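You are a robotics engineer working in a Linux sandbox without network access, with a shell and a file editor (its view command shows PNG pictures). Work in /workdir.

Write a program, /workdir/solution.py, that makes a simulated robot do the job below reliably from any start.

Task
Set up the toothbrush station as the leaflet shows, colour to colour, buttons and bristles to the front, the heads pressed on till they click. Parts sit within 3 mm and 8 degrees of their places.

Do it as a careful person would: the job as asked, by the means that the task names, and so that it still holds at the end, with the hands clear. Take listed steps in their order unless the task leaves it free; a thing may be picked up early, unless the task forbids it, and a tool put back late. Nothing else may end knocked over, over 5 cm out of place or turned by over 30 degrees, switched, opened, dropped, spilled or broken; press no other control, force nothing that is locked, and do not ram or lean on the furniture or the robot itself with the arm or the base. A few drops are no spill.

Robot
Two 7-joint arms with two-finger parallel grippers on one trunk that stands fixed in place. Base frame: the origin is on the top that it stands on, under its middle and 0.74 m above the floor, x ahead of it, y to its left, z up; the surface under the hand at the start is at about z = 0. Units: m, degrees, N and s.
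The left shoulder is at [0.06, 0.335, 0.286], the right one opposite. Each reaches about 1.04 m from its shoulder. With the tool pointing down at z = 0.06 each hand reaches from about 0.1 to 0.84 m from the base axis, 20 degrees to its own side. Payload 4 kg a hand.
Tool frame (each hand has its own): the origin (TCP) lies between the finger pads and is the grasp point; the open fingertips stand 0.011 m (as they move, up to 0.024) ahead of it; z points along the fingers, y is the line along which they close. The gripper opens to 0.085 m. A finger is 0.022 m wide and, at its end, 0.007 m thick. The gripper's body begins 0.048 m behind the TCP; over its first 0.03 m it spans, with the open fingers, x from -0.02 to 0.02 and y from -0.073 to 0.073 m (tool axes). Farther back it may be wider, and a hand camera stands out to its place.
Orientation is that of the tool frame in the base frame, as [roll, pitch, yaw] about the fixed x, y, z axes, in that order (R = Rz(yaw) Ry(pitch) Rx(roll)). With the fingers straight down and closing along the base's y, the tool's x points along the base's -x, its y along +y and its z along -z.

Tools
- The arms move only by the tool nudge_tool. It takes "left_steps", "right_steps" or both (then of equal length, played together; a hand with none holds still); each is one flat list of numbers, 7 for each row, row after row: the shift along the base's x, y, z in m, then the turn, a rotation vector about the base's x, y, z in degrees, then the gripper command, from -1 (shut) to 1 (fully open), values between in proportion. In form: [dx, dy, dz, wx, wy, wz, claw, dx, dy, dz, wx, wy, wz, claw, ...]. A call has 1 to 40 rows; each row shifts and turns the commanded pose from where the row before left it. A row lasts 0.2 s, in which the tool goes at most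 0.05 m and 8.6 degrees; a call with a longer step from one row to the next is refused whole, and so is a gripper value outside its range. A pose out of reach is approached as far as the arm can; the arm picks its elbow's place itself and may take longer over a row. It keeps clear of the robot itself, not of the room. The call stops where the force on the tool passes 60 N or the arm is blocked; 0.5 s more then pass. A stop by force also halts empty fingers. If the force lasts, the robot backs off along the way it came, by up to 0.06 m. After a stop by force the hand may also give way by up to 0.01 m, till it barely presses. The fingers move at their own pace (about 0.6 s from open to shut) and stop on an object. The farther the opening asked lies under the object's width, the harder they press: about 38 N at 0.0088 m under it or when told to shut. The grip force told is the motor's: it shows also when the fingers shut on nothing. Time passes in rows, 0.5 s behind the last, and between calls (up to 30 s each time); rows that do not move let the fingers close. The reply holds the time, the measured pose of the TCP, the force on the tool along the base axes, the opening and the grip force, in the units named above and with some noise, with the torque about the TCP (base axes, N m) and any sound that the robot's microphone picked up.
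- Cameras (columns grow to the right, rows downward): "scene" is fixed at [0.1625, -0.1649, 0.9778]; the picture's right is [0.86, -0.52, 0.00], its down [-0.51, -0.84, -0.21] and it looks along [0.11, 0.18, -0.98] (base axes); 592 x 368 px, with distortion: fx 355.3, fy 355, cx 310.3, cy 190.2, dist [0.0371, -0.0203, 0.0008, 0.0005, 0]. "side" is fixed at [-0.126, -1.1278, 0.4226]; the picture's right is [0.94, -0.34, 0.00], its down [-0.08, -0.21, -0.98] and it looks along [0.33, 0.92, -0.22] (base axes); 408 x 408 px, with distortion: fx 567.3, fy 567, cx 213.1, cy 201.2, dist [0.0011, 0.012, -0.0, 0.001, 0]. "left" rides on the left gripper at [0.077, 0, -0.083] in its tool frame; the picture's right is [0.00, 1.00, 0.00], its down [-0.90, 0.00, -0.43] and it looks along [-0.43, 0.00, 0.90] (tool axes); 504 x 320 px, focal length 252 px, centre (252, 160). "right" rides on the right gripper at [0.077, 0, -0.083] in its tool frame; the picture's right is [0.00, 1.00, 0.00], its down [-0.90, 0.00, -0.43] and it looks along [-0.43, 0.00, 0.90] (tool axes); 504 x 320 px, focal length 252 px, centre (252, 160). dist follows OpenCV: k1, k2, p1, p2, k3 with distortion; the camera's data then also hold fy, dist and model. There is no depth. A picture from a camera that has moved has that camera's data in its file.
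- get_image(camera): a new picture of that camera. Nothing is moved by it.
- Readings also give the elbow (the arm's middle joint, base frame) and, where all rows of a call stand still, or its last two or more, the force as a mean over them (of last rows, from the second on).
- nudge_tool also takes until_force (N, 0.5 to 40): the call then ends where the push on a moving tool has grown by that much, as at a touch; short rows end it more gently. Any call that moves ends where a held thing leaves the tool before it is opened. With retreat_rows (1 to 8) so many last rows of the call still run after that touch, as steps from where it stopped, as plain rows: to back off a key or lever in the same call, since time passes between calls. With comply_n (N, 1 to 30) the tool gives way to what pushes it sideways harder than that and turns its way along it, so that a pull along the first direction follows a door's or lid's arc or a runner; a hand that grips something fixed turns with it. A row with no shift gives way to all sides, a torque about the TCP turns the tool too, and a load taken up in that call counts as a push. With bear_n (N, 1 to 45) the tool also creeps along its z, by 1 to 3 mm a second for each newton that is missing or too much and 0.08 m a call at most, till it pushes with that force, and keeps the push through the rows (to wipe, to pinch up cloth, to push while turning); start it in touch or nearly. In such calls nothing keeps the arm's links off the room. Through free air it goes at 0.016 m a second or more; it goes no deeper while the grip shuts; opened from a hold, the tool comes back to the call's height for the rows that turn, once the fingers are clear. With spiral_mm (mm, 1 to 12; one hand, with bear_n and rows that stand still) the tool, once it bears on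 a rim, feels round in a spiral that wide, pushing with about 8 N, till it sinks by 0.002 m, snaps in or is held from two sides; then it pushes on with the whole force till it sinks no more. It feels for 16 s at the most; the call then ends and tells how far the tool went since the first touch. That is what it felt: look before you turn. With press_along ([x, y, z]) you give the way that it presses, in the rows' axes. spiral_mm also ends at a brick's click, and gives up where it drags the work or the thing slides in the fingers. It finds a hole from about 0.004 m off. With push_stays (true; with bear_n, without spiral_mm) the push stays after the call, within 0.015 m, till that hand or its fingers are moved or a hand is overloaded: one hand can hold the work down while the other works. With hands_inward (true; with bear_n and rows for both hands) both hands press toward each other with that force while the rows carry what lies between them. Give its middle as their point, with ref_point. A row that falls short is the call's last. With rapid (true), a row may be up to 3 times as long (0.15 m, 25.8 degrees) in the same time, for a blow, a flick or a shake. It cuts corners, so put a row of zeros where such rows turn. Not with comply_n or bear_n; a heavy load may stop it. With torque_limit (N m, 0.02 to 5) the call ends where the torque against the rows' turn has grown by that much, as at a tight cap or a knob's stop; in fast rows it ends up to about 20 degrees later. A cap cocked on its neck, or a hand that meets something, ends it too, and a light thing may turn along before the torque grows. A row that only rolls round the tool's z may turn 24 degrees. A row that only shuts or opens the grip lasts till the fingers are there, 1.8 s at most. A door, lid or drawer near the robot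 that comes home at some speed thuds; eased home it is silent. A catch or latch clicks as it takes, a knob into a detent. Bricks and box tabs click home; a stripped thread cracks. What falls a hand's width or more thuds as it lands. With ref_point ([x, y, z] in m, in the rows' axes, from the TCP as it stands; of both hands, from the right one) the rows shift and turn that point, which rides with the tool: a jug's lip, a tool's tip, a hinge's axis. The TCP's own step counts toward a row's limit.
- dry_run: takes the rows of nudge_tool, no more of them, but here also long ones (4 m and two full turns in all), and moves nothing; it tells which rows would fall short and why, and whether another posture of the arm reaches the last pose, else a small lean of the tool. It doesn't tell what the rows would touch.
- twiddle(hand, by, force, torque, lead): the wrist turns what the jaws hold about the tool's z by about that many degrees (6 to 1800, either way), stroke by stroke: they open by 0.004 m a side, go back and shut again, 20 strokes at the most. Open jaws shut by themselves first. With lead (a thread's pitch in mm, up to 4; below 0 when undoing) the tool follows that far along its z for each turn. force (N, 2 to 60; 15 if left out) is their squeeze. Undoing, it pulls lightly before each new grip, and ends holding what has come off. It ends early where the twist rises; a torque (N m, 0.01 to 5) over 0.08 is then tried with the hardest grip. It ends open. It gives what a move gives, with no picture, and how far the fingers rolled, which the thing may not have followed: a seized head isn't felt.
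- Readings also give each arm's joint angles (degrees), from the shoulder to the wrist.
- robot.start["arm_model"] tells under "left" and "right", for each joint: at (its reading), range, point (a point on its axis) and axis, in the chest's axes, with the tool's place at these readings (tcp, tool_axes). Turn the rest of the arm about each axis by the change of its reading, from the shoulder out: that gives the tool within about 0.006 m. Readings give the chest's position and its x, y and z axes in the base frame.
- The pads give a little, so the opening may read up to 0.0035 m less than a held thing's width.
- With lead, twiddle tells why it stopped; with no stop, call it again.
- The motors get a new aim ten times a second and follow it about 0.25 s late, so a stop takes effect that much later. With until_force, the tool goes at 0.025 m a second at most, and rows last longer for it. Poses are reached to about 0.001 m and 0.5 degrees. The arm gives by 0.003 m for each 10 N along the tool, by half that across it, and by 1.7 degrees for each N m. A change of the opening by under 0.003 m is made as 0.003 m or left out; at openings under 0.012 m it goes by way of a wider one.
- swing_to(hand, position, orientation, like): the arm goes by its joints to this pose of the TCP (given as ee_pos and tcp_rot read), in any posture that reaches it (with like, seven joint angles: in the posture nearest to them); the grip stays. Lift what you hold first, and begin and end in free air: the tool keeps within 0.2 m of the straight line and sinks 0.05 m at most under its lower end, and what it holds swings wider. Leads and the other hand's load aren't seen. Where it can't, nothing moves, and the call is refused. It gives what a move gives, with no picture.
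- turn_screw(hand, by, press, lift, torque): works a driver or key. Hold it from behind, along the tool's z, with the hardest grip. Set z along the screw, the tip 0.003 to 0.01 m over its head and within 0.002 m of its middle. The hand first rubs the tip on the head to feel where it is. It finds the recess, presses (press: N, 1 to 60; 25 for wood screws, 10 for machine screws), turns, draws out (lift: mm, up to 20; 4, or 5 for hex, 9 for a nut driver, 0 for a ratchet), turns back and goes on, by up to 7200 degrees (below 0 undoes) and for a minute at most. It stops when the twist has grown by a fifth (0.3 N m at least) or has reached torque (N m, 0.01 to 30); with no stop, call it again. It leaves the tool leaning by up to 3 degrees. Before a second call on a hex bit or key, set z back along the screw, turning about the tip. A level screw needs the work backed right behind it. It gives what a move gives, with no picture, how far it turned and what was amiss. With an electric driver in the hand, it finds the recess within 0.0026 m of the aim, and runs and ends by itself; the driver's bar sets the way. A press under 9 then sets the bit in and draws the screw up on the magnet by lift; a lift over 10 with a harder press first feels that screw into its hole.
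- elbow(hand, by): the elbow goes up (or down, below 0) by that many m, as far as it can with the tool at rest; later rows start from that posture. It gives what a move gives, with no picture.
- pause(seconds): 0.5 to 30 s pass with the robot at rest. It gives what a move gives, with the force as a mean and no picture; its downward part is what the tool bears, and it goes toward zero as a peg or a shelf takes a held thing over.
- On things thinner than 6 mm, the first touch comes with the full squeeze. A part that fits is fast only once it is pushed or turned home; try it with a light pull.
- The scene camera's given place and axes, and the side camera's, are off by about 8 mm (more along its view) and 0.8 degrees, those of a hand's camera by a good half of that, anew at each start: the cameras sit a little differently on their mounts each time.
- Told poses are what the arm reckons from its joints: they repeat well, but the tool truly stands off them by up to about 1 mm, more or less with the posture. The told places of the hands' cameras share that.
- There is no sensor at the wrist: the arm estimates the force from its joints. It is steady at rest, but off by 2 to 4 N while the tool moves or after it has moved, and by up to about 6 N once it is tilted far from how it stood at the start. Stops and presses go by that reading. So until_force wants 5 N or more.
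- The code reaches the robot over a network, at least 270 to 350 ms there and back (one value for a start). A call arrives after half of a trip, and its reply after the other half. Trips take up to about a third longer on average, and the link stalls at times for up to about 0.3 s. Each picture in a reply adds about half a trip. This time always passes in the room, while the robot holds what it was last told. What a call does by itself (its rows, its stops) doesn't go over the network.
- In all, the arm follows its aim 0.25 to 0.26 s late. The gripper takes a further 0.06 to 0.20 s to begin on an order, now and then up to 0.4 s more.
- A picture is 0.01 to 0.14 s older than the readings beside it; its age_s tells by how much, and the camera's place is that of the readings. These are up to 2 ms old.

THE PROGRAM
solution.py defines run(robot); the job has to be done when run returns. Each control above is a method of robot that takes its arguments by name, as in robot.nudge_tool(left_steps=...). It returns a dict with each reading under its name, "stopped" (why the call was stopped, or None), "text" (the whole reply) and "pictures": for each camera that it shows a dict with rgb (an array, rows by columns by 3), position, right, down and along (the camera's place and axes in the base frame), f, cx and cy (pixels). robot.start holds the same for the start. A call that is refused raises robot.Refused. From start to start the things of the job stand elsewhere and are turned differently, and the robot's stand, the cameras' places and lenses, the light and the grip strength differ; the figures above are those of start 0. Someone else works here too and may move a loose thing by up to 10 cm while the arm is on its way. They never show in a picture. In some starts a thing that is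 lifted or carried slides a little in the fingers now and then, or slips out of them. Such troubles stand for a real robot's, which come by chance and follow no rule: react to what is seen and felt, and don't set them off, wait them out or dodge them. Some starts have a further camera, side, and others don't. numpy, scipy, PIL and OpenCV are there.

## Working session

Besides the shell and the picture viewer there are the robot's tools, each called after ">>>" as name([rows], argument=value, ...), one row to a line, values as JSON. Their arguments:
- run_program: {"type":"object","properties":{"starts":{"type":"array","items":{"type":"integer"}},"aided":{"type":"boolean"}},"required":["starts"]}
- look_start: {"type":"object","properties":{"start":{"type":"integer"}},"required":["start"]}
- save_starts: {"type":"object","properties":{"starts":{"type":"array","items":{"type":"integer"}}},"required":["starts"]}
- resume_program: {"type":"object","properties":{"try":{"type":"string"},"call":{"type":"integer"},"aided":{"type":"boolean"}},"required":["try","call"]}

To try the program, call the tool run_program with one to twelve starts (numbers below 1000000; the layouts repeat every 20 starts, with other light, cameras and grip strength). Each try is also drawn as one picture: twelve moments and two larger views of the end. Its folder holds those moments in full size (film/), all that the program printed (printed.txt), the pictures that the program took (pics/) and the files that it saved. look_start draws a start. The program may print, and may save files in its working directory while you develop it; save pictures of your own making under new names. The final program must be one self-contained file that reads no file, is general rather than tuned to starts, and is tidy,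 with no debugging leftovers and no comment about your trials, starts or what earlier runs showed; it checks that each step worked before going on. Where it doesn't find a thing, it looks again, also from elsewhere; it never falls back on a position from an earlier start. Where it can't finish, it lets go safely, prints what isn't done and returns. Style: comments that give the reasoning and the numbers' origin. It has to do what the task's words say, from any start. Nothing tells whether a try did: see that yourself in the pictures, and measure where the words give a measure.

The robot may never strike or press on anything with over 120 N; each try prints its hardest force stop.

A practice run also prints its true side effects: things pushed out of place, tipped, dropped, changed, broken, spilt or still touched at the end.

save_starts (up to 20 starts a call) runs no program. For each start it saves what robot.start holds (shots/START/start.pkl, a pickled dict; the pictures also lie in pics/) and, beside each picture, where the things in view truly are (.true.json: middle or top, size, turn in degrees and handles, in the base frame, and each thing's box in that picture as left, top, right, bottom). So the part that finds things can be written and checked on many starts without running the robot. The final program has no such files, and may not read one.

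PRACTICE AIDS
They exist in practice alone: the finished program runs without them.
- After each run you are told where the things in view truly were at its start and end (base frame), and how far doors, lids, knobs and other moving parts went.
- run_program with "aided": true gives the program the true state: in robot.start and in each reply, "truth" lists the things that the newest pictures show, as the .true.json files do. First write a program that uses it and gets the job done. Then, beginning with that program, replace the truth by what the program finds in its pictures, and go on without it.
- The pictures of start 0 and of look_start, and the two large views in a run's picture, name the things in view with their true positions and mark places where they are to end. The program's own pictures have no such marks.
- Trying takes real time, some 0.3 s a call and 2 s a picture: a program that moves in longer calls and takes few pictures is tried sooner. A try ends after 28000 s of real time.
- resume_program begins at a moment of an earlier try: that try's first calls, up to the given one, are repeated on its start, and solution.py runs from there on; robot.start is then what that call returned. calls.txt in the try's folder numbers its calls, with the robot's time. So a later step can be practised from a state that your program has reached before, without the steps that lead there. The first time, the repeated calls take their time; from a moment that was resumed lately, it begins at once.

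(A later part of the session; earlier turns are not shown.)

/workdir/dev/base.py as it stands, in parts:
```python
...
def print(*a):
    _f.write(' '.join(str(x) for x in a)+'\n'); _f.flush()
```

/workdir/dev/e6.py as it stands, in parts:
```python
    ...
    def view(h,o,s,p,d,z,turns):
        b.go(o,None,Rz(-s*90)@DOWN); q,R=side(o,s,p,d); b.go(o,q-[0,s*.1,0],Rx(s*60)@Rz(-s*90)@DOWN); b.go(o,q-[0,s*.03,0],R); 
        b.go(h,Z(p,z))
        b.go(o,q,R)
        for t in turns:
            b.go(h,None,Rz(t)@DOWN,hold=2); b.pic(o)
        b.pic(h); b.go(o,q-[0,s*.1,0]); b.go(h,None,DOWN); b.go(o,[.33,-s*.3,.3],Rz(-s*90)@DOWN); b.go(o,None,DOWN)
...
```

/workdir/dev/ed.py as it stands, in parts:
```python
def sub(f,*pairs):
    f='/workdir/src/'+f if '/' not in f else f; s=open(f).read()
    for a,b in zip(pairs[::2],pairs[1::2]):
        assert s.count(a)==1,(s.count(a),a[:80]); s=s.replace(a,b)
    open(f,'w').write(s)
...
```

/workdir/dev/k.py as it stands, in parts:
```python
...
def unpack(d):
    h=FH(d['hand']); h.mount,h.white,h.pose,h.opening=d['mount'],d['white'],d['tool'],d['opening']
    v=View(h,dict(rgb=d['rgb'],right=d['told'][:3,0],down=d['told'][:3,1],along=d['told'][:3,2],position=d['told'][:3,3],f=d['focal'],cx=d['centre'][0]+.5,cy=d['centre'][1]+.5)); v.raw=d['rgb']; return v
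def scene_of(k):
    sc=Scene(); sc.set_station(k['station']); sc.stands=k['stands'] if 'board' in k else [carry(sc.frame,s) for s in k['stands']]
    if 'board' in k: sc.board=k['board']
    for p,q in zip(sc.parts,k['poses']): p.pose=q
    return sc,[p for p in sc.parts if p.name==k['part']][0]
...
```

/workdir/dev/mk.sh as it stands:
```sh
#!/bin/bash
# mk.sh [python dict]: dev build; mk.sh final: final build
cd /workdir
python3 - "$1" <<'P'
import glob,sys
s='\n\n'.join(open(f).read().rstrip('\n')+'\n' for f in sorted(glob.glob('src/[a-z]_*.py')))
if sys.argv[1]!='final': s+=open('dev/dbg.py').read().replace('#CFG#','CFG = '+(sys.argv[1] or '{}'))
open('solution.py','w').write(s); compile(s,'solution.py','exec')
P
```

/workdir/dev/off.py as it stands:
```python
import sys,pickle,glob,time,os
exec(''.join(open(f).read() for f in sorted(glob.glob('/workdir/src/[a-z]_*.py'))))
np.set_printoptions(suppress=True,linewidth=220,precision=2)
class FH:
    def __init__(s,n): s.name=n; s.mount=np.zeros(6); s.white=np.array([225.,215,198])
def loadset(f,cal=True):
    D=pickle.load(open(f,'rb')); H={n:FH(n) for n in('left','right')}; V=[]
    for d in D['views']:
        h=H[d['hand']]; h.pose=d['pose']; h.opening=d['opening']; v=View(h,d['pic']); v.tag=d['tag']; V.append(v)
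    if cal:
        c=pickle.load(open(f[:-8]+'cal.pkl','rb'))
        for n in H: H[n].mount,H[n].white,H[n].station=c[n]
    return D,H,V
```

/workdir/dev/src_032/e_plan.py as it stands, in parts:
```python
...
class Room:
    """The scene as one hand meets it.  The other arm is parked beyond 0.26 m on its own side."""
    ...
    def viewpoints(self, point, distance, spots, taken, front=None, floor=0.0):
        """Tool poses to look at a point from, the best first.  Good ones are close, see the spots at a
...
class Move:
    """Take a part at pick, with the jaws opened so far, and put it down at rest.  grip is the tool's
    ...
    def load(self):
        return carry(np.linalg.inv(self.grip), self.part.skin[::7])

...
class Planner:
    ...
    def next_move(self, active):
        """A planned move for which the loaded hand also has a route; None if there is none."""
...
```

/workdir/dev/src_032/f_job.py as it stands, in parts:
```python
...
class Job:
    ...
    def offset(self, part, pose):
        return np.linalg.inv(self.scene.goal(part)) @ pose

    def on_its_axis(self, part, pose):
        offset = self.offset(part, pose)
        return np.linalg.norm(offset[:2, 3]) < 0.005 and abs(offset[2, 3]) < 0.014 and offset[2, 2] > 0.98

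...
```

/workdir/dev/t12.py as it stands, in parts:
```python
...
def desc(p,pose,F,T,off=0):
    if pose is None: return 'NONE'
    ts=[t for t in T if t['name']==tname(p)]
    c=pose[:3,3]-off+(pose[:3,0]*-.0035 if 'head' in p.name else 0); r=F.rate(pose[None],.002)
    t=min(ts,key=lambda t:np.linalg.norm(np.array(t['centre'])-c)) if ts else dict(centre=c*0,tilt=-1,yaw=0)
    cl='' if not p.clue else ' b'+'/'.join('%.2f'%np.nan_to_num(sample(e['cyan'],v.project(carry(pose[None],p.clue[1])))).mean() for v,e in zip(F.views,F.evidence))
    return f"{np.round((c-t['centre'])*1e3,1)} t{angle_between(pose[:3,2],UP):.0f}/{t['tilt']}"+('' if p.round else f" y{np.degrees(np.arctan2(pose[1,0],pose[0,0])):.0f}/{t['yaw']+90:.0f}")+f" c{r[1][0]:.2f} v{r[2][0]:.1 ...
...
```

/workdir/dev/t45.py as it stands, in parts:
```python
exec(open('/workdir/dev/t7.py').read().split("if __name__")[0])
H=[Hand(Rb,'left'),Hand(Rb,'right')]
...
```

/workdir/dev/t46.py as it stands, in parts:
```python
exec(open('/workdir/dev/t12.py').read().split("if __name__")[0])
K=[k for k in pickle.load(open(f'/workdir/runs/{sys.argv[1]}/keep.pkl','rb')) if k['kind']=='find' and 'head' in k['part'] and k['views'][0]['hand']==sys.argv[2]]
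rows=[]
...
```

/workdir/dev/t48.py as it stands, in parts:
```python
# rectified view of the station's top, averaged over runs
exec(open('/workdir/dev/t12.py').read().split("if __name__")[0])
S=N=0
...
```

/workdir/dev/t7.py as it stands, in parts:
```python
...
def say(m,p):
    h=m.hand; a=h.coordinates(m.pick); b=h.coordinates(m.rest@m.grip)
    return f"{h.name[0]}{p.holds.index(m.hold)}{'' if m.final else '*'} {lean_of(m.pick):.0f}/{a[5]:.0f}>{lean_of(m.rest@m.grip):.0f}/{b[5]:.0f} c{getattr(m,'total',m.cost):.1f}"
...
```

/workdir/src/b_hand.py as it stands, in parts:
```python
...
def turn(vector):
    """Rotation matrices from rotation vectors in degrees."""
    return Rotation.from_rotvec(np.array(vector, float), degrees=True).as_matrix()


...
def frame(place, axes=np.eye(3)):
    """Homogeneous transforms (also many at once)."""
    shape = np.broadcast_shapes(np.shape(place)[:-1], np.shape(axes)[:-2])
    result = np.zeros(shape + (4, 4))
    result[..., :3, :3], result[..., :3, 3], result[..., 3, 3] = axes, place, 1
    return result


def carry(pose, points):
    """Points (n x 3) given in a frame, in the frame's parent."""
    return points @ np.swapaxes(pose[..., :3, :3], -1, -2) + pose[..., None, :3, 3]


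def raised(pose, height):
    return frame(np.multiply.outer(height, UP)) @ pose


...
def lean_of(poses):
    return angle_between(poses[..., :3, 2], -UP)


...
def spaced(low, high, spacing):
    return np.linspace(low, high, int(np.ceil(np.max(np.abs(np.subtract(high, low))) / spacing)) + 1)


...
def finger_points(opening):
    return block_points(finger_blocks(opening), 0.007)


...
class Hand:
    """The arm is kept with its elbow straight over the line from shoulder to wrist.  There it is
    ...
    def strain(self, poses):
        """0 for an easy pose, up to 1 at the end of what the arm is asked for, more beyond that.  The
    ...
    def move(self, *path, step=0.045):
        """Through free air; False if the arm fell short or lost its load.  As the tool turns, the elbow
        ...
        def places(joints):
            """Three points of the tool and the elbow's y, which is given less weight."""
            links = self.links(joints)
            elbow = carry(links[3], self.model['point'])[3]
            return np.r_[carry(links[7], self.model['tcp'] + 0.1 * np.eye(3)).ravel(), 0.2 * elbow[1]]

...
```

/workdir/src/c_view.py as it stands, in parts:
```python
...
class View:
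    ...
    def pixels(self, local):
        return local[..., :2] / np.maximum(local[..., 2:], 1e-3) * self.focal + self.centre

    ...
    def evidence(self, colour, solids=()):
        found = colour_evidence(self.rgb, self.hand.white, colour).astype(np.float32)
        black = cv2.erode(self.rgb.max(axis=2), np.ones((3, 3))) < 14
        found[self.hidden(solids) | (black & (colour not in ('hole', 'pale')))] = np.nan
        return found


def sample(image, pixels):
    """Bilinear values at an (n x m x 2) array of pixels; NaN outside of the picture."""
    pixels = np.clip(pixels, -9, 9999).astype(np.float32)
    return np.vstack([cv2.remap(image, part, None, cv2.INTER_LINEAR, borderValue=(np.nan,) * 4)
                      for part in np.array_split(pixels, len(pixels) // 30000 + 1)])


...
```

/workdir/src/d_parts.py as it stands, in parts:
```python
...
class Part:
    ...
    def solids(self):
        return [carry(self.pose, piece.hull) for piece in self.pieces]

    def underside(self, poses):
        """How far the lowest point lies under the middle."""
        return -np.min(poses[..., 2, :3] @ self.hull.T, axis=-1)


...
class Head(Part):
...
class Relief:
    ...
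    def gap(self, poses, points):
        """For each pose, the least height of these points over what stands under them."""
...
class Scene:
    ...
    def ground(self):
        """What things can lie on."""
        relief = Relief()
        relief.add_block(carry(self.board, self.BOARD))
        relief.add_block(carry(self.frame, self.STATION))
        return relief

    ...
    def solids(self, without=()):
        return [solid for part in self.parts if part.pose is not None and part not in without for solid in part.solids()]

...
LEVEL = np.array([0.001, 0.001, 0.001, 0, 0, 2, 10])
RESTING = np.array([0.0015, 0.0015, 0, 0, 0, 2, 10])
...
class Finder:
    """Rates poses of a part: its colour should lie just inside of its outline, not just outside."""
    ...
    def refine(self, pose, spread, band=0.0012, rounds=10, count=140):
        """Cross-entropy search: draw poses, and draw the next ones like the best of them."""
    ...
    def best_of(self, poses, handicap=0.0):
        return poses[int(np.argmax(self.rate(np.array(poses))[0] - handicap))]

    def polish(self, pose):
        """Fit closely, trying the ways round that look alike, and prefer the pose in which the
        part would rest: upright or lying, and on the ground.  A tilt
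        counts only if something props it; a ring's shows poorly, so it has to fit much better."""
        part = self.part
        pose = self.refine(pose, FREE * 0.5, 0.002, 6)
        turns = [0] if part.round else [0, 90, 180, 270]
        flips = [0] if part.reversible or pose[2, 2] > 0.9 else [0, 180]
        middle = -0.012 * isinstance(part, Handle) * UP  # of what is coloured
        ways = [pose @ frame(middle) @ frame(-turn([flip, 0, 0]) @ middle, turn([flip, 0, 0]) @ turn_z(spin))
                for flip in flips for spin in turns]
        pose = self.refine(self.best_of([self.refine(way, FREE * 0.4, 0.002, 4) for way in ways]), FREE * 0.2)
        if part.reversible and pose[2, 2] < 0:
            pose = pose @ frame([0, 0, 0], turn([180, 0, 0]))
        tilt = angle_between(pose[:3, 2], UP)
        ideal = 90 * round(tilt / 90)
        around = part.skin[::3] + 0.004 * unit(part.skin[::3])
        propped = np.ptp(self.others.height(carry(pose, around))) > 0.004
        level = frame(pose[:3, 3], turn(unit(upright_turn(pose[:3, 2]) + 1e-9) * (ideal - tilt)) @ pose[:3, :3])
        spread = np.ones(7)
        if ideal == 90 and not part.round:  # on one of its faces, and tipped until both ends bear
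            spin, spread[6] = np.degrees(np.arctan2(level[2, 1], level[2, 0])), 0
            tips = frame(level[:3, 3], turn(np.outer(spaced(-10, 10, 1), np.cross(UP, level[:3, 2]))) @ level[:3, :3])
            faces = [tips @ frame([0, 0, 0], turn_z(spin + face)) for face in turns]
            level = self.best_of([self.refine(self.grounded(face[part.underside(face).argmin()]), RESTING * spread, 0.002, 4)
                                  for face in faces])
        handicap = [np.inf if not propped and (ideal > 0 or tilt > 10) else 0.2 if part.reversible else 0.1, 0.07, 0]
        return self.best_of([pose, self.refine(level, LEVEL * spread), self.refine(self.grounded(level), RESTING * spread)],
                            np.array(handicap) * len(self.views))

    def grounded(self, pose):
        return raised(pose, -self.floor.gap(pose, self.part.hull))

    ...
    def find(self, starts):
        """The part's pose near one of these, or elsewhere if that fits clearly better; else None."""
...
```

```bash
cd /workdir; python3 -m pyflakes --version 2>&1 | head -1; for f in src/*.py; do awk -v f=$(basename $f) 'length>120{print f":"NR": "$0}' $f; done; python3 - <<'E'
import ast,re,glob
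s=''.join(open(f).read() for f in sorted(glob.glob('/workdir/src/[a-z]_*.py'))); t=ast.parse(s)
names={n.name for n in ast.walk(t) if isinstance(n,(ast.FunctionDef,ast.ClassDef))}|{n.id for n in ast.walk(t) if isinstance(n,ast.Name) and isinstance(n.ctx,ast.Store)}|{n.attr for n in ast.walk(t) if isinstance(n,ast.Attribute) and isinstance(n.ctx,ast.Store)}
loads={n.id for n in ast.walk(t) if isinstance(n,ast.Name) and isinstance(n.ctx,ast.Load)}|{n.attr for n in ast.walk(t) if isinstance(n,ast.Attribute) and isinstance(n.ctx,ast.Load)}
print('unused',names-loads)
for f in ast.walk(t):
    if isinstance(f,ast.FunctionDef):
        used={n.id for n in ast.walk(f) if isinstance(n,ast.Name) and isinstance(n.ctx,ast.Load)}
        u=({a.arg for a in f.args.args}|{n.id for n in ast.walk(f) if isinstance(n,ast.Name) and isinstance(n.ctx,ast.Store)})-used-{'_','self'}
        if u: print(f.name,u)
E
```

```text
python3.13: No module named pyflakes
b_hand.py:220:                 error = np.r_[pose[:3, 3] - tool[:3, 3], Rotation.from_matrix(pose[:3, :3] @ tool[:3, :3].T).as_rotvec()]
c_view.py:18:         return 1 - cv2.GaussianBlur(level, (0, 0), 1) / cv2.GaussianBlur(cv2.dilate(level, np.ones((13, 13))), (0, 0), 2)
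d_parts.py:113:         body = [(z, 0, 0.0032, 0.0052, r) for z, r in ((-0.075, 0.007), (-0.06, 0.0083), (0.04, 0.008), (0.0505, 0.0065))]
d_parts.py:278:         return [solid for part in self.parts if part.pose is not None and part not in without for solid in part.solids()]
d_parts.py:329:                 inside, outside = (sample(evidence[piece.colour], view.pixels(carry(local, points + way * width * outward)))
d_parts.py:387:             level = self.best_of([self.refine(self.grounded(face[part.underside(face).argmin()]), RESTING * spread, 0.002, 4)
d_parts.py:390:         return self.best_of([pose, self.refine(level, LEVEL * spread), self.refine(self.grounded(level), RESTING * spread)],
e_plan.py:73:         before, behind = (spots[:, None] + rays * span[:, None] for span in (spaced(0.012, 0.2, 0.004), spaced(-0.3, -0.02, 0.01)))
e_plan.py:135:             lift = np.clip(0.0012 - np.minimum(shut, crowded.close.gap(poses, finger_points(opening)) + 0.0005), 0, None)
e_plan.py:155:             moves += [Move(hand, part, hold, opening, *each) for each in zip(picks, grips, total) if np.isfinite(each[2])]
e_plan.py:168:         usable = (lean_of(poses) <= (self.part.most_lean + 0.5 if final else self.STEEPEST)) & (room.hand.strain(poses) < 1)
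e_plan.py:235:                 options += [(move.cost + c, move, rest, s) for c, rest, s in zip(cost + crowding, rests, stop) if c < np.inf]
f_job.py:111:                 seeing = Room(self.scene, hand, [part]).viewpoints(point, distance, spots, taken, None if views else front, floor)
f_job.py:137:         places = [around[:2], around[:2]] + [(x + dx, y + dy) for dx in (-0.08, 0.1, -0.17) for dy in (0.2, 0, -0.2, 0.4, -0.4)]
f_job.py:156:             if part.pose is not None and len(part.views) > 1 and np.linalg.norm(part.pose[:3, 3] - part.last_seen) < 0.03:
f_job.py:196:         return self.on_its_axis(part, part.pose) and offset[2, 3] < Head.proud / 2 and (part.round or offset[0, 0] > 0.93)
unused {'_'}
```

```bash
cd /workdir; cp -r src dev/src_037; python3 - <<'E'
exec(open('dev/ed.py').read())
sub('b_hand.py',
"""                error = np.r_[pose[:3, 3] - tool[:3, 3], Rotation.from_matrix(pose[:3, :3] @ tool[:3, :3].T).as_rotvec()]
                change = np.linalg.pinv(np.c_[np.cross(axes, tool[:3, 3] - points), axes].T, 0.005) @ error
""","""                jacobian = np.c_[np.cross(axes, tool[:3, 3] - points), axes].T
                spin = Rotation.from_matrix(pose[:3, :3] @ tool[:3, :3].T).as_rotvec()
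                change = np.linalg.pinv(jacobian, 0.005) @ np.r_[pose[:3, 3] - tool[:3, 3], spin]
""")
sub('c_view.py',
"""        return 1 - cv2.GaussianBlur(level, (0, 0), 1) / cv2.GaussianBlur(cv2.dilate(level, np.ones((13, 13))), (0, 0), 2)
""","""        brightest = cv2.GaussianBlur(cv2.dilate(level, np.ones((13, 13))), (0, 0), 2)
        return 1 - cv2.GaussianBlur(level, (0, 0), 1) / brightest
""")
sub('d_parts.py',
"""        body = [(z, 0, 0.0032, 0.0052, r) for z, r in ((-0.075, 0.007), (-0.06, 0.0083), (0.04, 0.008), (0.0505, 0.0065))]
""","""        radii = (-0.075, 0.007), (-0.06, 0.0083), (0.04, 0.008), (0.0505, 0.0065)
        body = [(z, 0, 0.0032, 0.0052, radius) for z, radius in radii]
""",
"""        return [solid for part in self.parts if part.pose is not None and part not in without for solid in part.solids()]
""","""        return [solid for part in self.parts if part.pose is not None and part not in without
                for solid in part.solids()]
""",
"""                inside, outside = (sample(evidence[piece.colour], view.pixels(carry(local, points + way * width * outward)))
                                   for way in (-1, 1))
""","""                inside, outside = (sample(evidence[piece.colour], view.pixels(carry(local, points + shift * outward)))
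                                   for shift in (-width, width))
""",
"""            level = self.best_of([self.refine(self.grounded(face[part.underside(face).argmin()]), RESTING * spread, 0.002, 4)
                                  for face in faces])
""","""            rests = [self.grounded(face[part.underside(face).argmin()]) for face in faces]
            level = self.best_of([self.refine(rest, RESTING * spread, 0.002, 4) for rest in rests])
""",
"""        return self.best_of([pose, self.refine(level, LEVEL * spread), self.refine(self.grounded(level), RESTING * spread)],
                            np.array(handicap) * len(self.views))
""","""        fits = [pose, self.refine(level, LEVEL * spread), self.refine(self.grounded(level), RESTING * spread)]
        return self.best_of(fits, np.array(handicap) * len(self.views))
""",
"""        part would rest: upright or lying, and on the ground.  A tilt
        counts only if something props it; a ring's shows poorly, so it has to fit much better.\"\"\"""",
"""        part would rest: upright or lying, and on the ground.  A tilt counts only if something
        props it; a ring's shows poorly, so it has to fit much better.\"\"\"""")
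sub('e_plan.py',
"""        before, behind = (spots[:, None] + rays * span[:, None] for span in (spaced(0.012, 0.2, 0.004), spaced(-0.3, -0.02, 0.01)))
""","""        before, behind = (spots[:, None] + rays * span[:, None]
                          for span in (spaced(0.012, 0.2, 0.004), spaced(-0.3, -0.02, 0.01)))
""",
"""            lift = np.clip(0.0012 - np.minimum(shut, crowded.close.gap(poses, finger_points(opening)) + 0.0005), 0, None)
            picks = raised(poses, lift)
""","""            gap = np.minimum(shut, crowded.close.gap(poses, finger_points(opening)) + 0.0005)
            picks = raised(poses, np.clip(0.0012 - gap, 0, None))
""",
"""            moves += [Move(hand, part, hold, opening, *each) for each in zip(picks, grips, total) if np.isfinite(each[2])]
""","""            moves += [Move(hand, part, hold, opening, pick, grip, price)
                      for pick, grip, price in zip(picks, grips, total) if np.isfinite(price)]
""",
"""        usable = (lean_of(poses) <= (self.part.most_lean + 0.5 if final else self.STEEPEST)) & (room.hand.strain(poses) < 1)
""","""        steepest = self.part.most_lean + 0.5 if final else self.STEEPEST
        usable = (lean_of(poses) <= steepest) & (room.hand.strain(poses) < 1)
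""",
"""                options += [(move.cost + c, move, rest, s) for c, rest, s in zip(cost + crowding, rests, stop) if c < np.inf]
""","""                options += [(move.cost + price, move, rest, height)
                            for price, rest, height in zip(cost + crowding, rests, stop) if np.isfinite(price)]
""")
sub('f_job.py',
"""                seeing = Room(self.scene, hand, [part]).viewpoints(point, distance, spots, taken, None if views else front, floor)
""","""                room = Room(self.scene, hand, [part])
                seeing = room.viewpoints(point, distance, spots, taken, None if views else front, floor)
""",
"""        places = [around[:2], around[:2]] + [(x + dx, y + dy) for dx in (-0.08, 0.1, -0.17) for dy in (0.2, 0, -0.2, 0.4, -0.4)]
        taken = []
        for number, place in enumerate(places[:2] + sorted(places[2:], key=lambda p: np.linalg.norm(p - around[:2]))):
""","""        grid = [(x + dx, y + dy) for dx in (-0.08, 0.1, -0.17) for dy in (0.2, 0, -0.2, 0.4, -0.4)]
        taken = []
        for number, place in enumerate([around[:2]] * 2 + sorted(grid, key=lambda p: np.linalg.norm(p - around[:2]))):
""",
"""            if part.pose is not None and len(part.views) > 1 and np.linalg.norm(part.pose[:3, 3] - part.last_seen) < 0.03:
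""","""            centred = part.pose is not None and np.linalg.norm(part.pose[:3, 3] - part.last_seen) < 0.03
            if centred and len(part.views) > 1:
""",
"""        return self.on_its_axis(part, part.pose) and offset[2, 3] < Head.proud / 2 and (part.round or offset[0, 0] > 0.93)
""","""        down, facing = offset[2, 3] < Head.proud / 2, part.round or offset[0, 0] > 0.93
        return self.on_its_axis(part, part.pose) and down and facing
""")
E
for f in src/*.py; do awk -v f=$(basename $f) 'length>120{print f":"NR": "$0}' $f; done; sed -n 1,30p dev/t7.py | head -30; time (OMP_NUM_THREADS=1 python3 dev/t7.py 7 10 2>&1 | tail -24)
```

```text
# offline planner test on the true layouts
exec(open('/workdir/dev/off.py').read())
import re
st=pickle.load(open('/workdir/shots/8/start.pkl','rb'))
Rb=type('R',(),dict(start=st))()
def layout(n):
    b=open('/workdir/dev/tr.txt').read().split('--- ')[1+n].strip().split('\n')[1:]
    T=[(m[1],np.array(eval(m[2])),float(m[4]),float(m[5])) for m in (re.match(r'\s*(.*?) (\[.*?\]) (\[.*?\]) (\S+) (\S+)',l) for l in b)]
    sc=Scene(); S=[t for t in T if 'station' in t[0]][0][1]; sc.set_station([S[0],S[1],0]); hs=list(sc.heads)
    for name,c,yaw,tilt in T:
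        if 'head' in name: p=hs.pop(0); p.pose=frame(c+[.0035,0,0])
        elif 'handle' in name or 'ring' in name or 'timer' in name:
            p=[p for p in sc.parts if p.name==name.replace(' brush','')][0]; R=np.eye(3)
            if 0<tilt<180: R=turn([0,-tilt,0]) if not (n==10 and 'timer' in name) else turn([tilt,0,0])
            if 'ring' in name and tilt==90: R=turn_z(yaw)@R
            p.pose=frame(c,R)
            if tilt in(0,90,180): p.pose=raised(p.pose,-sc.ground().gap(p.pose,p.hull))
        else: continue
        if p.stand is not None: sc.stands.append(p.stand+np.r_[p.pose[:2,3],0])
    return sc
def say(m,p):
    h=m.hand; a=h.coordinates(m.pick); b=h.coordinates(m.rest@m.grip)
    return f"{h.name[0]}{p.holds.index(m.hold)}{'' if m.final else '*'} {lean_of(m.pick):.0f}/{a[5]:.0f}>{lean_of(m.rest@m.grip):.0f}/{b[5]:.0f} c{getattr(m,'total',m.cost):.1f}"
if __name__=='__main__':
  for n in map(int,sys.argv[1:]):
    sc=layout(n); H=[Hand(Rb,'left'),Hand(Rb,'right')]; act=H[0]; H[0].wall=sc.wall; out=[]; t0=time.time()
    for p in sc.parts:
        for k in range(3):
            m=Planner(sc,H,p).next_move(act)
            if m is None: out.append(p.name+' NONE'); break
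7 13s l0 0/180>0/180 c-0.0 z0.03 | l0 0/180>0/180 c0.1 z0.03 | l0 0/180>0/180 c-0.0 z0.03 | r0 0/135>0/135 c0.1 z0.17 | orange ring NONE | l0 5/150>5/150 c0.5 z0.17 | r0 0/180>0/180 c0.1 z0.17 | r0 0/180>0/180 c-0.0 z0.17 | r0 0/180>0/180 c-0.0 z0.17 | r0* 25/177>25/117 c4.1 z0.02 | r0 38/125>55/120 c2.6 z0.09
10 6s l0 0/180>0/180 c-0.0 z0.03 | l0 0/180>0/180 c0.1 z0.03 | l0 0/180>0/180 c0.1 z0.03 | l0 35/180>35/180 c1.9 z0.18 | l0 47/99>45/45 c3.6 z0.17 | l0 30/180>30/180 c1.9 z0.18 | r0 0/180>0/180 c0.1 z0.17 | r0 0/180>0/180 c-0.0 z0.17 | r0 0/180>0/180 c-0.0 z0.17 | r0 38/265>55/135 c3.0 z0.09
real	0m21.071s
user	0m19.070s
sys	0m1.521s
```

```bash
cd /workdir; grep -n "orange ring" -A1 runs/019_start47/log.txt | cut -c1-170 | head -12; cat > dev/t49.py <<'E'
exec(open('/workdir/dev/t12.py').read().split("if __name__")[0])
st=pickle.load(open('/workdir/shots/8/start.pkl','rb')); Rb=type('R',(),dict(start=st))()
exec('def say'+open('/workdir/dev/t7.py').read().split('def say')[1].split('if __name__')[0])
for k in pickle.load(open(f'/workdir/runs/{sys.argv[1]}/keep.pkl','rb')):
    if k['kind']=='find' and k['part']==sys.argv[2]:
        sc,p=scene_of(k); V=[unpack(d) for d in k['views']]; F=Finder(sc,p,V); p.pose=F.find(k['starts']); print(desc(p,p.pose,F,k['truth']), p.pose[:3,3], p.pose[:3,2], sc.station)
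        H=[Hand(Rb,'left'),Hand(Rb,'right')]; H[0].wall=sc.wall; q=p.pose; rng=np.random.default_rng(0)
        for i in range(12):
            p.pose=frame(q[:3,3]+rng.normal(0,.0006,3)*(i>0),turn(rng.normal(0,4,3)*(i>0))@q[:3,:3]); p.bad_picks=[]
            m=Planner(sc,H,p).next_move(H[0]); print('  ',(p.pose[:3,3]-q[:3,3])*1e3,say(m,p) if m else 'NONE')
E
OMP_NUM_THREADS=1 python3 dev/t49.py 019_start47 'orange ring'
```

```text
6:34|77s   first orange ring [281 316 10] t53 err[0.3 -0.4 0.2] true t51 y116.0
7-34|77s   first blue ring [303 226 13] t0 err[-0.5 0.2 -0.5] true t0 y28.0
--
41:156|401s find orange ring l [281 316 10] t49 err[0.2 0.2 0.0] true t50 y117.0 c0.98 v1.8
42-156|401s plan l hold0 final lean 29>20 yaw 272 cost 0.9 stop 0
[0.2 0.2 0. ] t49/50 c0.98 v1.8 [0.28 0.32 0.01] [0.01 0.76 0.65] [ 0.35 -0.02  0.06]
   [0. 0. 0.] l0 29/272>20/225 c1.2
   [ 0.78  0.57 -0.42] l0 31/104>25/105 c1.8
   [-1.4  -0.13 -0.75] l0 33/103>20/105 c2.1
   [ 0.25  0.63 -0.08] l0 20/116>40/60 c1.2
   [ 0.54  0.06 -0.45] l0 30/105>25/105 c1.9
   [-0.61 -0.13 -0.1 ] l0 33/108>15/105 c1.8
   [-0.39 -0.08  0.47] l0 18/121>35/75 c1.2
   [0.81 0.47 0.16] l0 26/101>25/105 c1.5
   [1.08 0.79 0.21] l0 31/107>25/105 c1.8
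   [-0.77  0.24  0.26] l0 27/102>20/105 c1.3
   [-0.26 -0.7   1.04] l0 31/272>20/225 c1.2
   [0.95 0.79 0.38] l0 31/106>30/90 c2.2
```

```bash
cd /workdir; dev/mk.sh final; wc -l solution.py; tail -8 solution.py; md5sum solution.py; cp solution.py dev/final_038.py; grep -n "truth\|pickle\|open(" solution.py
```

```text
1752 solution.py
        return [part.name for part in self.scene.parts if not part.done]


def run(robot):
    job = Job(robot)
    missing = job.run()
    job.park()
    print('Not done: ' + ', '.join(missing) if missing else 'The station is set up.')
bcd97bf68cb3f22a5661bfc5500678ce  solution.py
```

>>> run_program(starts=[1007,1019,1002,1011,1017])

```text
start 1007: the program ran to its end; ended at 698 s after 284 calls; force stops 0; side effects: none; picture: runs/038_start1007/film.png
truly, at the start (base frame, m): blue brush handle middle [0.42, 0.14, 0.084], turned -90.0 degrees; blue brush ring middle [0.303, 0.226, 0.014], turned 28.0 degrees; orange brush handle middle [0.42, 0.27, 0.084], turned -90.0 degrees; orange brush ring middle [0.281, 0.316, 0.01], turned 116.0 degrees; pink brush handle middle [0.42, 0.205, 0.084], turned -90.0 degrees; pink brush ring middle [0.261, 0.147, 0.014], turned -15.0 degrees; sand timer middle [0.172, -0.194, 0.012], turned 90.0 degrees; sonic brush head middle [0.412, -0.185, 0.044], turned -90.0 degrees; sonic brush head middle [0.412, -0.245, 0.044], turned -90.0 degrees; sonic brush head middle [0.412, -0.305, 0.044], turned -90.0 degrees; toothbrush station middle [0.35, -0.02, 0.021], turned -90.0 degrees; toothbrush leaflet middle [0.636, -0.022, 0.133], turned -89.0 degrees; green work board middle [0.36, -0.02, 0.012], turned -90.0 degrees
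truly, at the end (base frame, m): blue brush handle middle [0.35, 0.048, 0.092], turned -91.0 degrees; blue brush ring middle [0.35, 0.049, 0.147], turned 36.0 degrees; orange brush handle middle [0.35, -0.004, 0.092], turned -91.0 degrees; orange brush ring middle [0.349, -0.003, 0.147], turned 54.0 degrees; pink brush handle middle [0.35, -0.056, 0.092], turned -90.0 degrees; pink brush ring middle [0.349, -0.055, 0.147], turned -15.0 degrees; sand timer middle [0.349, -0.104, 0.055], turned 81.0 degrees; sonic brush head middle [0.347, -0.056, 0.187], turned -89.0 degrees; sonic brush head middle [0.347, -0.004, 0.187], turned -89.0 degrees; sonic brush head middle [0.347, 0.048, 0.187], turned -90.0 degrees
The station is set up.

start 1019: the program ran to its end; ended at 720 s after 278 calls; force stops 0; side effects: none; picture: runs/038_start1019/film.png
truly, at the start (base frame, m): blue brush handle middle [0.42, 0.14, 0.084], turned -90.0 degrees; blue brush ring middle [0.275, 0.364, 0.005], turned 93.0 degrees; orange brush handle middle [0.42, 0.27, 0.084], turned -90.0 degrees; orange brush ring middle [0.195, 0.119, 0.005], turned -50.0 degrees; pink brush handle middle [0.42, 0.205, 0.084], turned -90.0 degrees; pink brush ring middle [0.206, 0.048, 0.009], turned 96.0 degrees; sand timer middle [0.195, -0.142, 0.038], turned -174.0 degrees; sonic brush head middle [0.412, -0.185, 0.044], turned -90.0 degrees; sonic brush head middle [0.412, -0.245, 0.044], turned -90.0 degrees; sonic brush head middle [0.412, -0.305, 0.044], turned -90.0 degrees; toothbrush station middle [0.35, -0.02, 0.021], turned -90.0 degrees; green work board middle [0.36, -0.02, 0.012], turned -90.0 degrees; toothbrush leaflet middle [0.638, 0.072, 0.133], turned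 -88.0 degrees
truly, at the end (base frame, m): blue brush handle middle [0.351, 0.048, 0.092], turned -90.0 degrees; blue brush ring middle [0.351, 0.048, 0.147], turned 89.0 degrees; orange brush handle middle [0.35, -0.004, 0.092], turned -90.0 degrees; orange brush ring middle [0.35, -0.004, 0.147], turned -43.0 degrees; pink brush handle middle [0.35, -0.056, 0.092], turned -89.0 degrees; pink brush ring middle [0.35, -0.055, 0.147], turned 140.0 degrees; sand timer middle [0.351, -0.104, 0.055], turned 142.0 degrees; sonic brush head middle [0.347, -0.056, 0.187], turned -92.0 degrees; sonic brush head middle [0.348, -0.004, 0.187], turned -91.0 degrees; sonic brush head middle [0.348, 0.048, 0.187], turned -90.0 degrees; toothbrush leaflet middle [0.638, 0.072, 0.133], turned -88.0 degrees
The station is set up.

start 1002: the program ran to its end; ended at 724 s after 283 calls; force stops 0; side effects: none; picture: runs/038_start1002/film.png
truly, at the start (base frame, m): blue brush handle middle [0.37, 0.19, 0.084], turned -90.0 degrees; blue brush ring middle [0.147, 0.225, 0.005], turned 173.0 degrees; orange brush handle middle [0.37, 0.32, 0.084], turned -90.0 degrees; orange brush ring middle [0.147, 0.15, 0.005], turned -23.0 degrees; pink brush handle middle [0.37, 0.255, 0.084], turned -90.0 degrees; pink brush ring middle [0.222, 0.084, 0.014], turned 47.0 degrees; sand timer middle [0.126, -0.131, 0.012], turned 89.0 degrees; sonic brush head middle [0.362, -0.135, 0.044], turned -90.0 degrees; sonic brush head middle [0.362, -0.195, 0.044], turned -90.0 degrees; sonic brush head middle [0.362, -0.255, 0.044], turned -90.0 degrees; toothbrush station middle [0.3, 0.03, 0.021], turned -90.0 degrees; toothbrush leaflet middle [0.576,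 0.059, 0.133], turned -88.0 degrees; green work board middle [0.31, 0.03, 0.012], turned -90.0 degrees
truly, at the end (base frame, m): blue brush handle middle [0.3, 0.098, 0.092], turned -90.0 degrees; blue brush ring middle [0.3, 0.099, 0.147], turned 176.0 degrees; orange brush handle middle [0.3, 0.046, 0.092], turned -90.0 degrees; orange brush ring middle [0.299, 0.046, 0.147], turned -39.0 degrees; pink brush handle middle [0.3, -0.006, 0.092], turned -90.0 degrees; pink brush ring middle [0.301, -0.006, 0.148], turned 51.0 degrees; sand timer middle [0.301, -0.054, 0.055], turned 68.0 degrees; sonic brush head middle [0.298, -0.006, 0.187], turned -90.0 degrees; sonic brush head middle [0.297, 0.046, 0.187], turned -90.0 degrees; sonic brush head middle [0.297, 0.098, 0.187], turned -89.0 degrees; toothbrush leaflet middle [0.576, 0.059, 0.133], turned -88.0 degrees
The station is set up.

start 1011: the program ran to its end; ended at 683 s after 264 calls; force stops 0; side effects: none; picture: runs/038_start1011/film.png
truly, at the start (base frame, m): blue brush handle middle [0.37, 0.19, 0.084], turned -90.0 degrees; blue brush ring middle [0.145, 0.319, 0.005], turned -129.0 degrees; orange brush handle middle [0.37, 0.32, 0.084], turned -90.0 degrees; orange brush ring middle [0.215, -0.076, 0.014], turned -55.0 degrees; pink brush handle middle [0.37, 0.255, 0.084], turned -90.0 degrees; pink brush ring middle [0.16, 0.086, 0.005], turned -87.0 degrees; sand timer middle [0.124, -0.056, 0.012], turned -90.0 degrees; sonic brush head middle [0.362, -0.135, 0.044], turned -90.0 degrees; sonic brush head middle [0.362, -0.195, 0.044], turned -90.0 degrees; sonic brush head middle [0.362, -0.255, 0.044], turned -90.0 degrees; toothbrush leaflet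 middle [0.581, -0.01, 0.133], turned -90.0 degrees; toothbrush station middle [0.3, 0.03, 0.021], turned -90.0 degrees; green work board middle [0.31, 0.03, 0.012], turned -90.0 degrees
truly, at the end (base frame, m): blue brush handle middle [0.3, 0.098, 0.092], turned -90.0 degrees; blue brush ring middle [0.3, 0.098, 0.147], turned -125.0 degrees; orange brush handle middle [0.3, 0.046, 0.092], turned -90.0 degrees; orange brush ring middle [0.3, 0.046, 0.147], turned -55.0 degrees; pink brush handle middle [0.3, -0.006, 0.092], turned -89.0 degrees; pink brush ring middle [0.16, 0.086, 0.005], turned -87.0 degrees; sand timer middle [0.3, -0.054, 0.055], turned 154.0 degrees; sonic brush head middle [0.362, -0.135, 0.044], turned -90.0 degrees; sonic brush head middle [0.297, 0.046, 0.187], turned -90.0 degrees; sonic brush head middle [0.297, 0.098, 0.187], turned -89.0 degrees
pink ring: there is no room for the fingers
pink ring: there is no room for the fingers
pink ring: there is no room for the fingers
pink ring: there is no room for the fingers
Not done: pink ring, head for the pink handle

start 1017: the program ran to its end; ended at 710 s after 283 calls; force stops 0; side effects: none; picture: runs/038_start1017/film.png
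truly, at the start (base frame, m): blue brush handle middle [0.37, 0.14, 0.084], turned -90.0 degrees; blue brush ring middle [0.243, 0.29, 0.014], turned 142.0 degrees; orange brush handle middle [0.37, 0.27, 0.084], turned -90.0 degrees; orange brush ring middle [0.203, 0.338, 0.005], turned 78.0 degrees; pink brush handle middle [0.37, 0.205, 0.084], turned -90.0 degrees; pink brush ring middle [0.147, 0.166, 0.005], turned 173.0 degrees; sand timer middle [0.123, -0.068, 0.012], turned -85.0 degrees; sonic brush head middle [0.362, -0.185, 0.044], turned -90.0 degrees; sonic brush head middle [0.362, -0.245, 0.044], turned -90.0 degrees; sonic brush head middle [0.362, -0.305, 0.044], turned -90.0 degrees; toothbrush leaflet middle [0.581, -0.105, 0.133], turned -87.0 degrees; toothbrush station middle [0.3, -0.02, 0.021], turned -90.0 degrees; green work board middle [0.31, -0.02, 0.012], turned -90.0 degrees
truly, at the end (base frame, m): blue brush handle middle [0.3, 0.048, 0.092], turned -90.0 degrees; blue brush ring middle [0.301, 0.048, 0.147], turned 143.0 degrees; orange brush handle middle [0.3, -0.004, 0.092], turned -89.0 degrees; orange brush ring middle [0.301, -0.003, 0.147], turned 66.0 degrees; pink brush handle middle [0.3, -0.056, 0.092], turned -90.0 degrees; pink brush ring middle [0.3, -0.055, 0.147], turned 169.0 degrees; sand timer middle [0.3, -0.103, 0.055], turned -103.0 degrees; sonic brush head middle [0.297, -0.056, 0.187], turned -90.0 degrees; sonic brush head middle [0.298, -0.004, 0.187], turned -90.0 degrees; sonic brush head middle [0.298, 0.048, 0.187], turned -90.0 degrees; toothbrush leaflet middle [0.581, -0.105, 0.133], turned -87.0 degrees
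The station is set up.
```

View /workdir/runs/038_start1011/film.png

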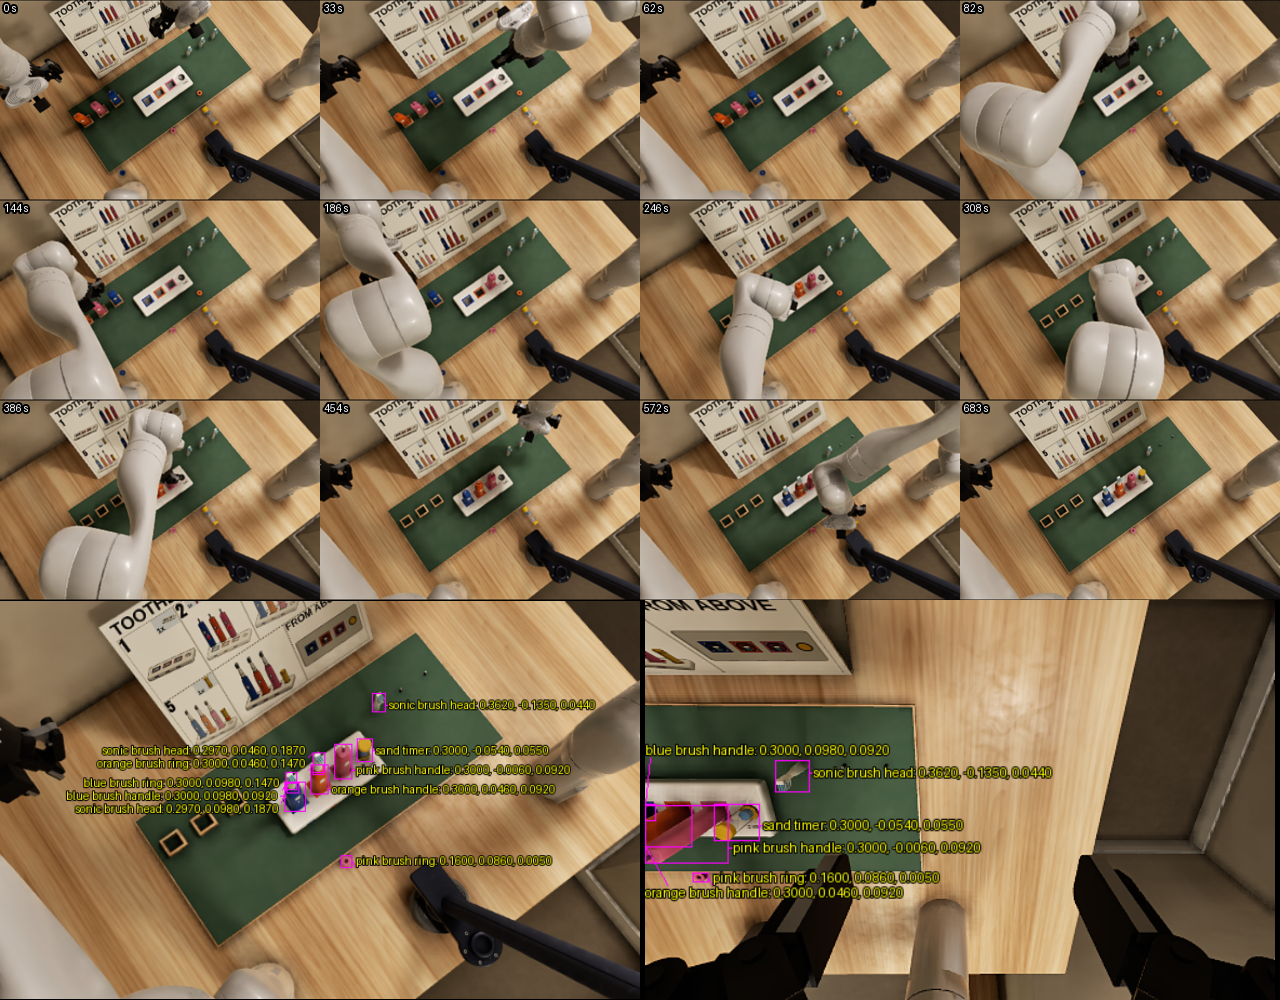

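```bash
cd /workdir; OMP_NUM_THREADS=1 python3 dev/t7.py 11; ls runs/038_start1011/pics/*.png | sed 's/.*\///' | tr '\n' ' '; cat dev/t22.py; cat dev/t44.py
```

```text
11 10s l0 0/180>0/180 c-0.0 z0.03 | l0 0/180>0/180 c0.1 z0.03 | l0 0/180>0/180 c0.1 z0.03 | r0 0/150>0/150 c0.1 z0.17 | l0 0/15>0/15 c0.1 z0.17 | l0 35/165>35/165 c2.1 z0.18 | r0 0/180>0/180 c0.1 z0.17 | r0 0/180>0/180 c-0.0 z0.17 | r0 0/180>0/180 c-0.0 z0.17 | r1* 15/180>15/120 c4.1 z0.02 | r0 38/125>55/120 c2.7 z0.08
000_left.png 000_right.png 000_scene.png 000_side.png 013_right.png 016_right.png 019_right.png 023_right.png 025_right.png 029_right.png 035_left.png 037_left.png 040_left.png 044_left.png 046_left.png 050_left.png 054_left.png 058_left.png 062_left.png 067_left.png 076_left.png 080_left.png 084_left.png 087_left.png 091_left.png 096_left.png 105_left.png 108_left.png 112_left.png 115_left.png 119_left.png 123_left.png 133_left.png 136_left.png 139_left.png 144_left.png 147_left.png 150_left.png 154_left.png 158_left.png 162_left.png 165_left.png 168_left.png 172_left.png 175_left.png 180_left.png 187_left.png 194_left.png 197_left.png 202_left.png 212_right.png 215_right.png 218_right.png 223_right.png 233_right.png 236_right.png 239_right.png 245_right.png 253_right.png 257_right.png 262_right.png 271_right.png 275_right.png 279_right.png 283_right.png 292_right.png 296_right.png 299_right.png 304_right.png # random drops: plans and routes
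exec(open('/workdir/dev/t7.py').read().split("if __name__")[0])
seed=int(sys.argv[1]); N=int(sys.argv[2]); rng=np.random.default_rng(seed+int(sys.argv[3]) if len(sys.argv)>3 else seed); out=[]
def drop(sc,p):
    while True:
        R=turn_z(rng.uniform(0,360))
        lying=rng.random()<(0.25 if isinstance(p,Ring) else 0.9)
        if lying: R=R@turn([0,90,0])@turn_z(rng.choice([0,90,180,270]) if isinstance(p,Handle) else rng.choice([90,180,270,rng.uniform(0,360)]))
        if lying and isinstance(p,Head):
            R=turn_z(rng.uniform(0,360))@[turn([0,92,0])@turn_z(90),turn([0,92,0])@turn_z(270),turn([0,83,0])@turn_z(180),turn([0,95,0])][rng.integers(4)]
        S=sc.station; q=frame([rng.uniform(.1,S[0]+.165),S[1]+rng.uniform(-.36,.36),0],R); q=raised(q,-sc.ground().gap(q,p.hull))
        w=carry(q,p.skin); g=sc.ground().height(w)
        if sc.relief([p]).gap(q,p.skin)>-.0005 and np.ptp(g)<.002: return q
for i in range(N):
    n=int(rng.integers(20)); sc=layout(n); H=[Hand(Rb,'left'),Hand(Rb,'right')]; H[0].wall=sc.wall; k=int(rng.choice([0,1,2,3,4,5,6,7,8,6,7,8,9,9]))
    for p in sc.parts[:k]: p.pose=sc.goal(p)
    p=sc.parts[k]; p.pose=drop(sc,p); act=H[int(rng.integers(2))]; t0=time.time(); rec=dict(n=n,k=k,pose=p.pose.copy(),moves=[]); txt=[]
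    for j in range(6):
        m=Planner(sc,H,p).next_move(act)
        if m is None: txt.append('NONE'); break
        act=h=m.hand; p.bad_picks=[]; h.pose=h.park; h.jaws=m.opening
        height=carry(p.pose,p.hull)[:,2].max()+.02-carry(m.pick,finger_points(m.opening))[:,2].min()
        a=Room(sc,h).route(h,h.over(m.pick,height))
        h.pose=m.pick; h.jaws=m.hold.width; h.load=carry(np.linalg.inv(m.grip),p.skin[::7])
        b=Room(sc,h,[p]).route(h,h.over(m.rest@m.grip,p.entry+.02 if m.final else m.stop+.012)); h.load=None
        txt.append(say(m,p)+(' NOROUTE1' if a is None else '')+(' NOROUTE2' if b is None else '')); p.pose=frame(m.rest[:3,3]+rng.normal(0,.002,3)*[1,1,0],turn_z(rng.normal(0,3))@m.rest[:3,:3])
        if a and b: rec['moves'].append(dict(hand=h.name,a=a+[m.pick],b=b+[raised(m.rest@m.grip,m.stop)],opening=m.opening,width=m.hold.width))
        h.pose=h.park
        if m.final: break
    rec['txt']=txt; out.append(rec)
    print(n,p.name,rec['pose'][:3,3].round(3).tolist(),rec['pose'][:3,2].round(2),f'{time.time()-t0:.0f}s',' | '.join(txt),flush=True)
pickle.dump(out,open(f'/workdir/dev/drops{seed}.pkl','wb'))
exec(open('/workdir/dev/t7.py').read().split("if __name__")[0])
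R=[r for s in (0,1) for r in pickle.load(open(f'/workdir/dev/drops{s}.pkl','rb')) if 'NONE' in r['txt']]
ims=[]
for r in R:
    sc=layout(r['n']); H=[Hand(Rb,'left'),Hand(Rb,'right')]; H[0].wall=sc.wall
    for p in sc.parts[:r['k']]: p.pose=sc.goal(p)
    p=sc.parts[r['k']]; p.pose=r['pose']; P=Planner(sc,H,p)
    M=[[P.picks(h,hd,False) for hd in p.holds] for h in H]; allm=[m for a in M for b in a for m in b]
    print(r['n'],p.pose[:3,3].round(3),p.pose[:3,2].round(2),sc.station[:2],[[len(b) for b in a] for a in M],'aside',[len(P.aside(allm,l)) if allm else 0 for l in (False,True)],'leans',sorted({int(lean_of(m.pick)) for m in allm})[:8])
    rel=sc.relief(); i,j=rel.cells(p.pose[:3,3]); im=np.clip(np.sqrt(np.pad(rel.heights,80)[i:i+160,j:j+160]/.2)*255,0,255).astype(np.uint8)[::-1,::-1]; ims.append(cv2.resize(im,None,fx=2,fy=2,interpolation=0))
while len(ims)%4: ims.append(ims[0]*0)
cv2.imwrite('/workdir/dev/m.png',np.vstack([np.hstack(ims[i:i+4]) for i in range(0,len(ims),4)]))
```

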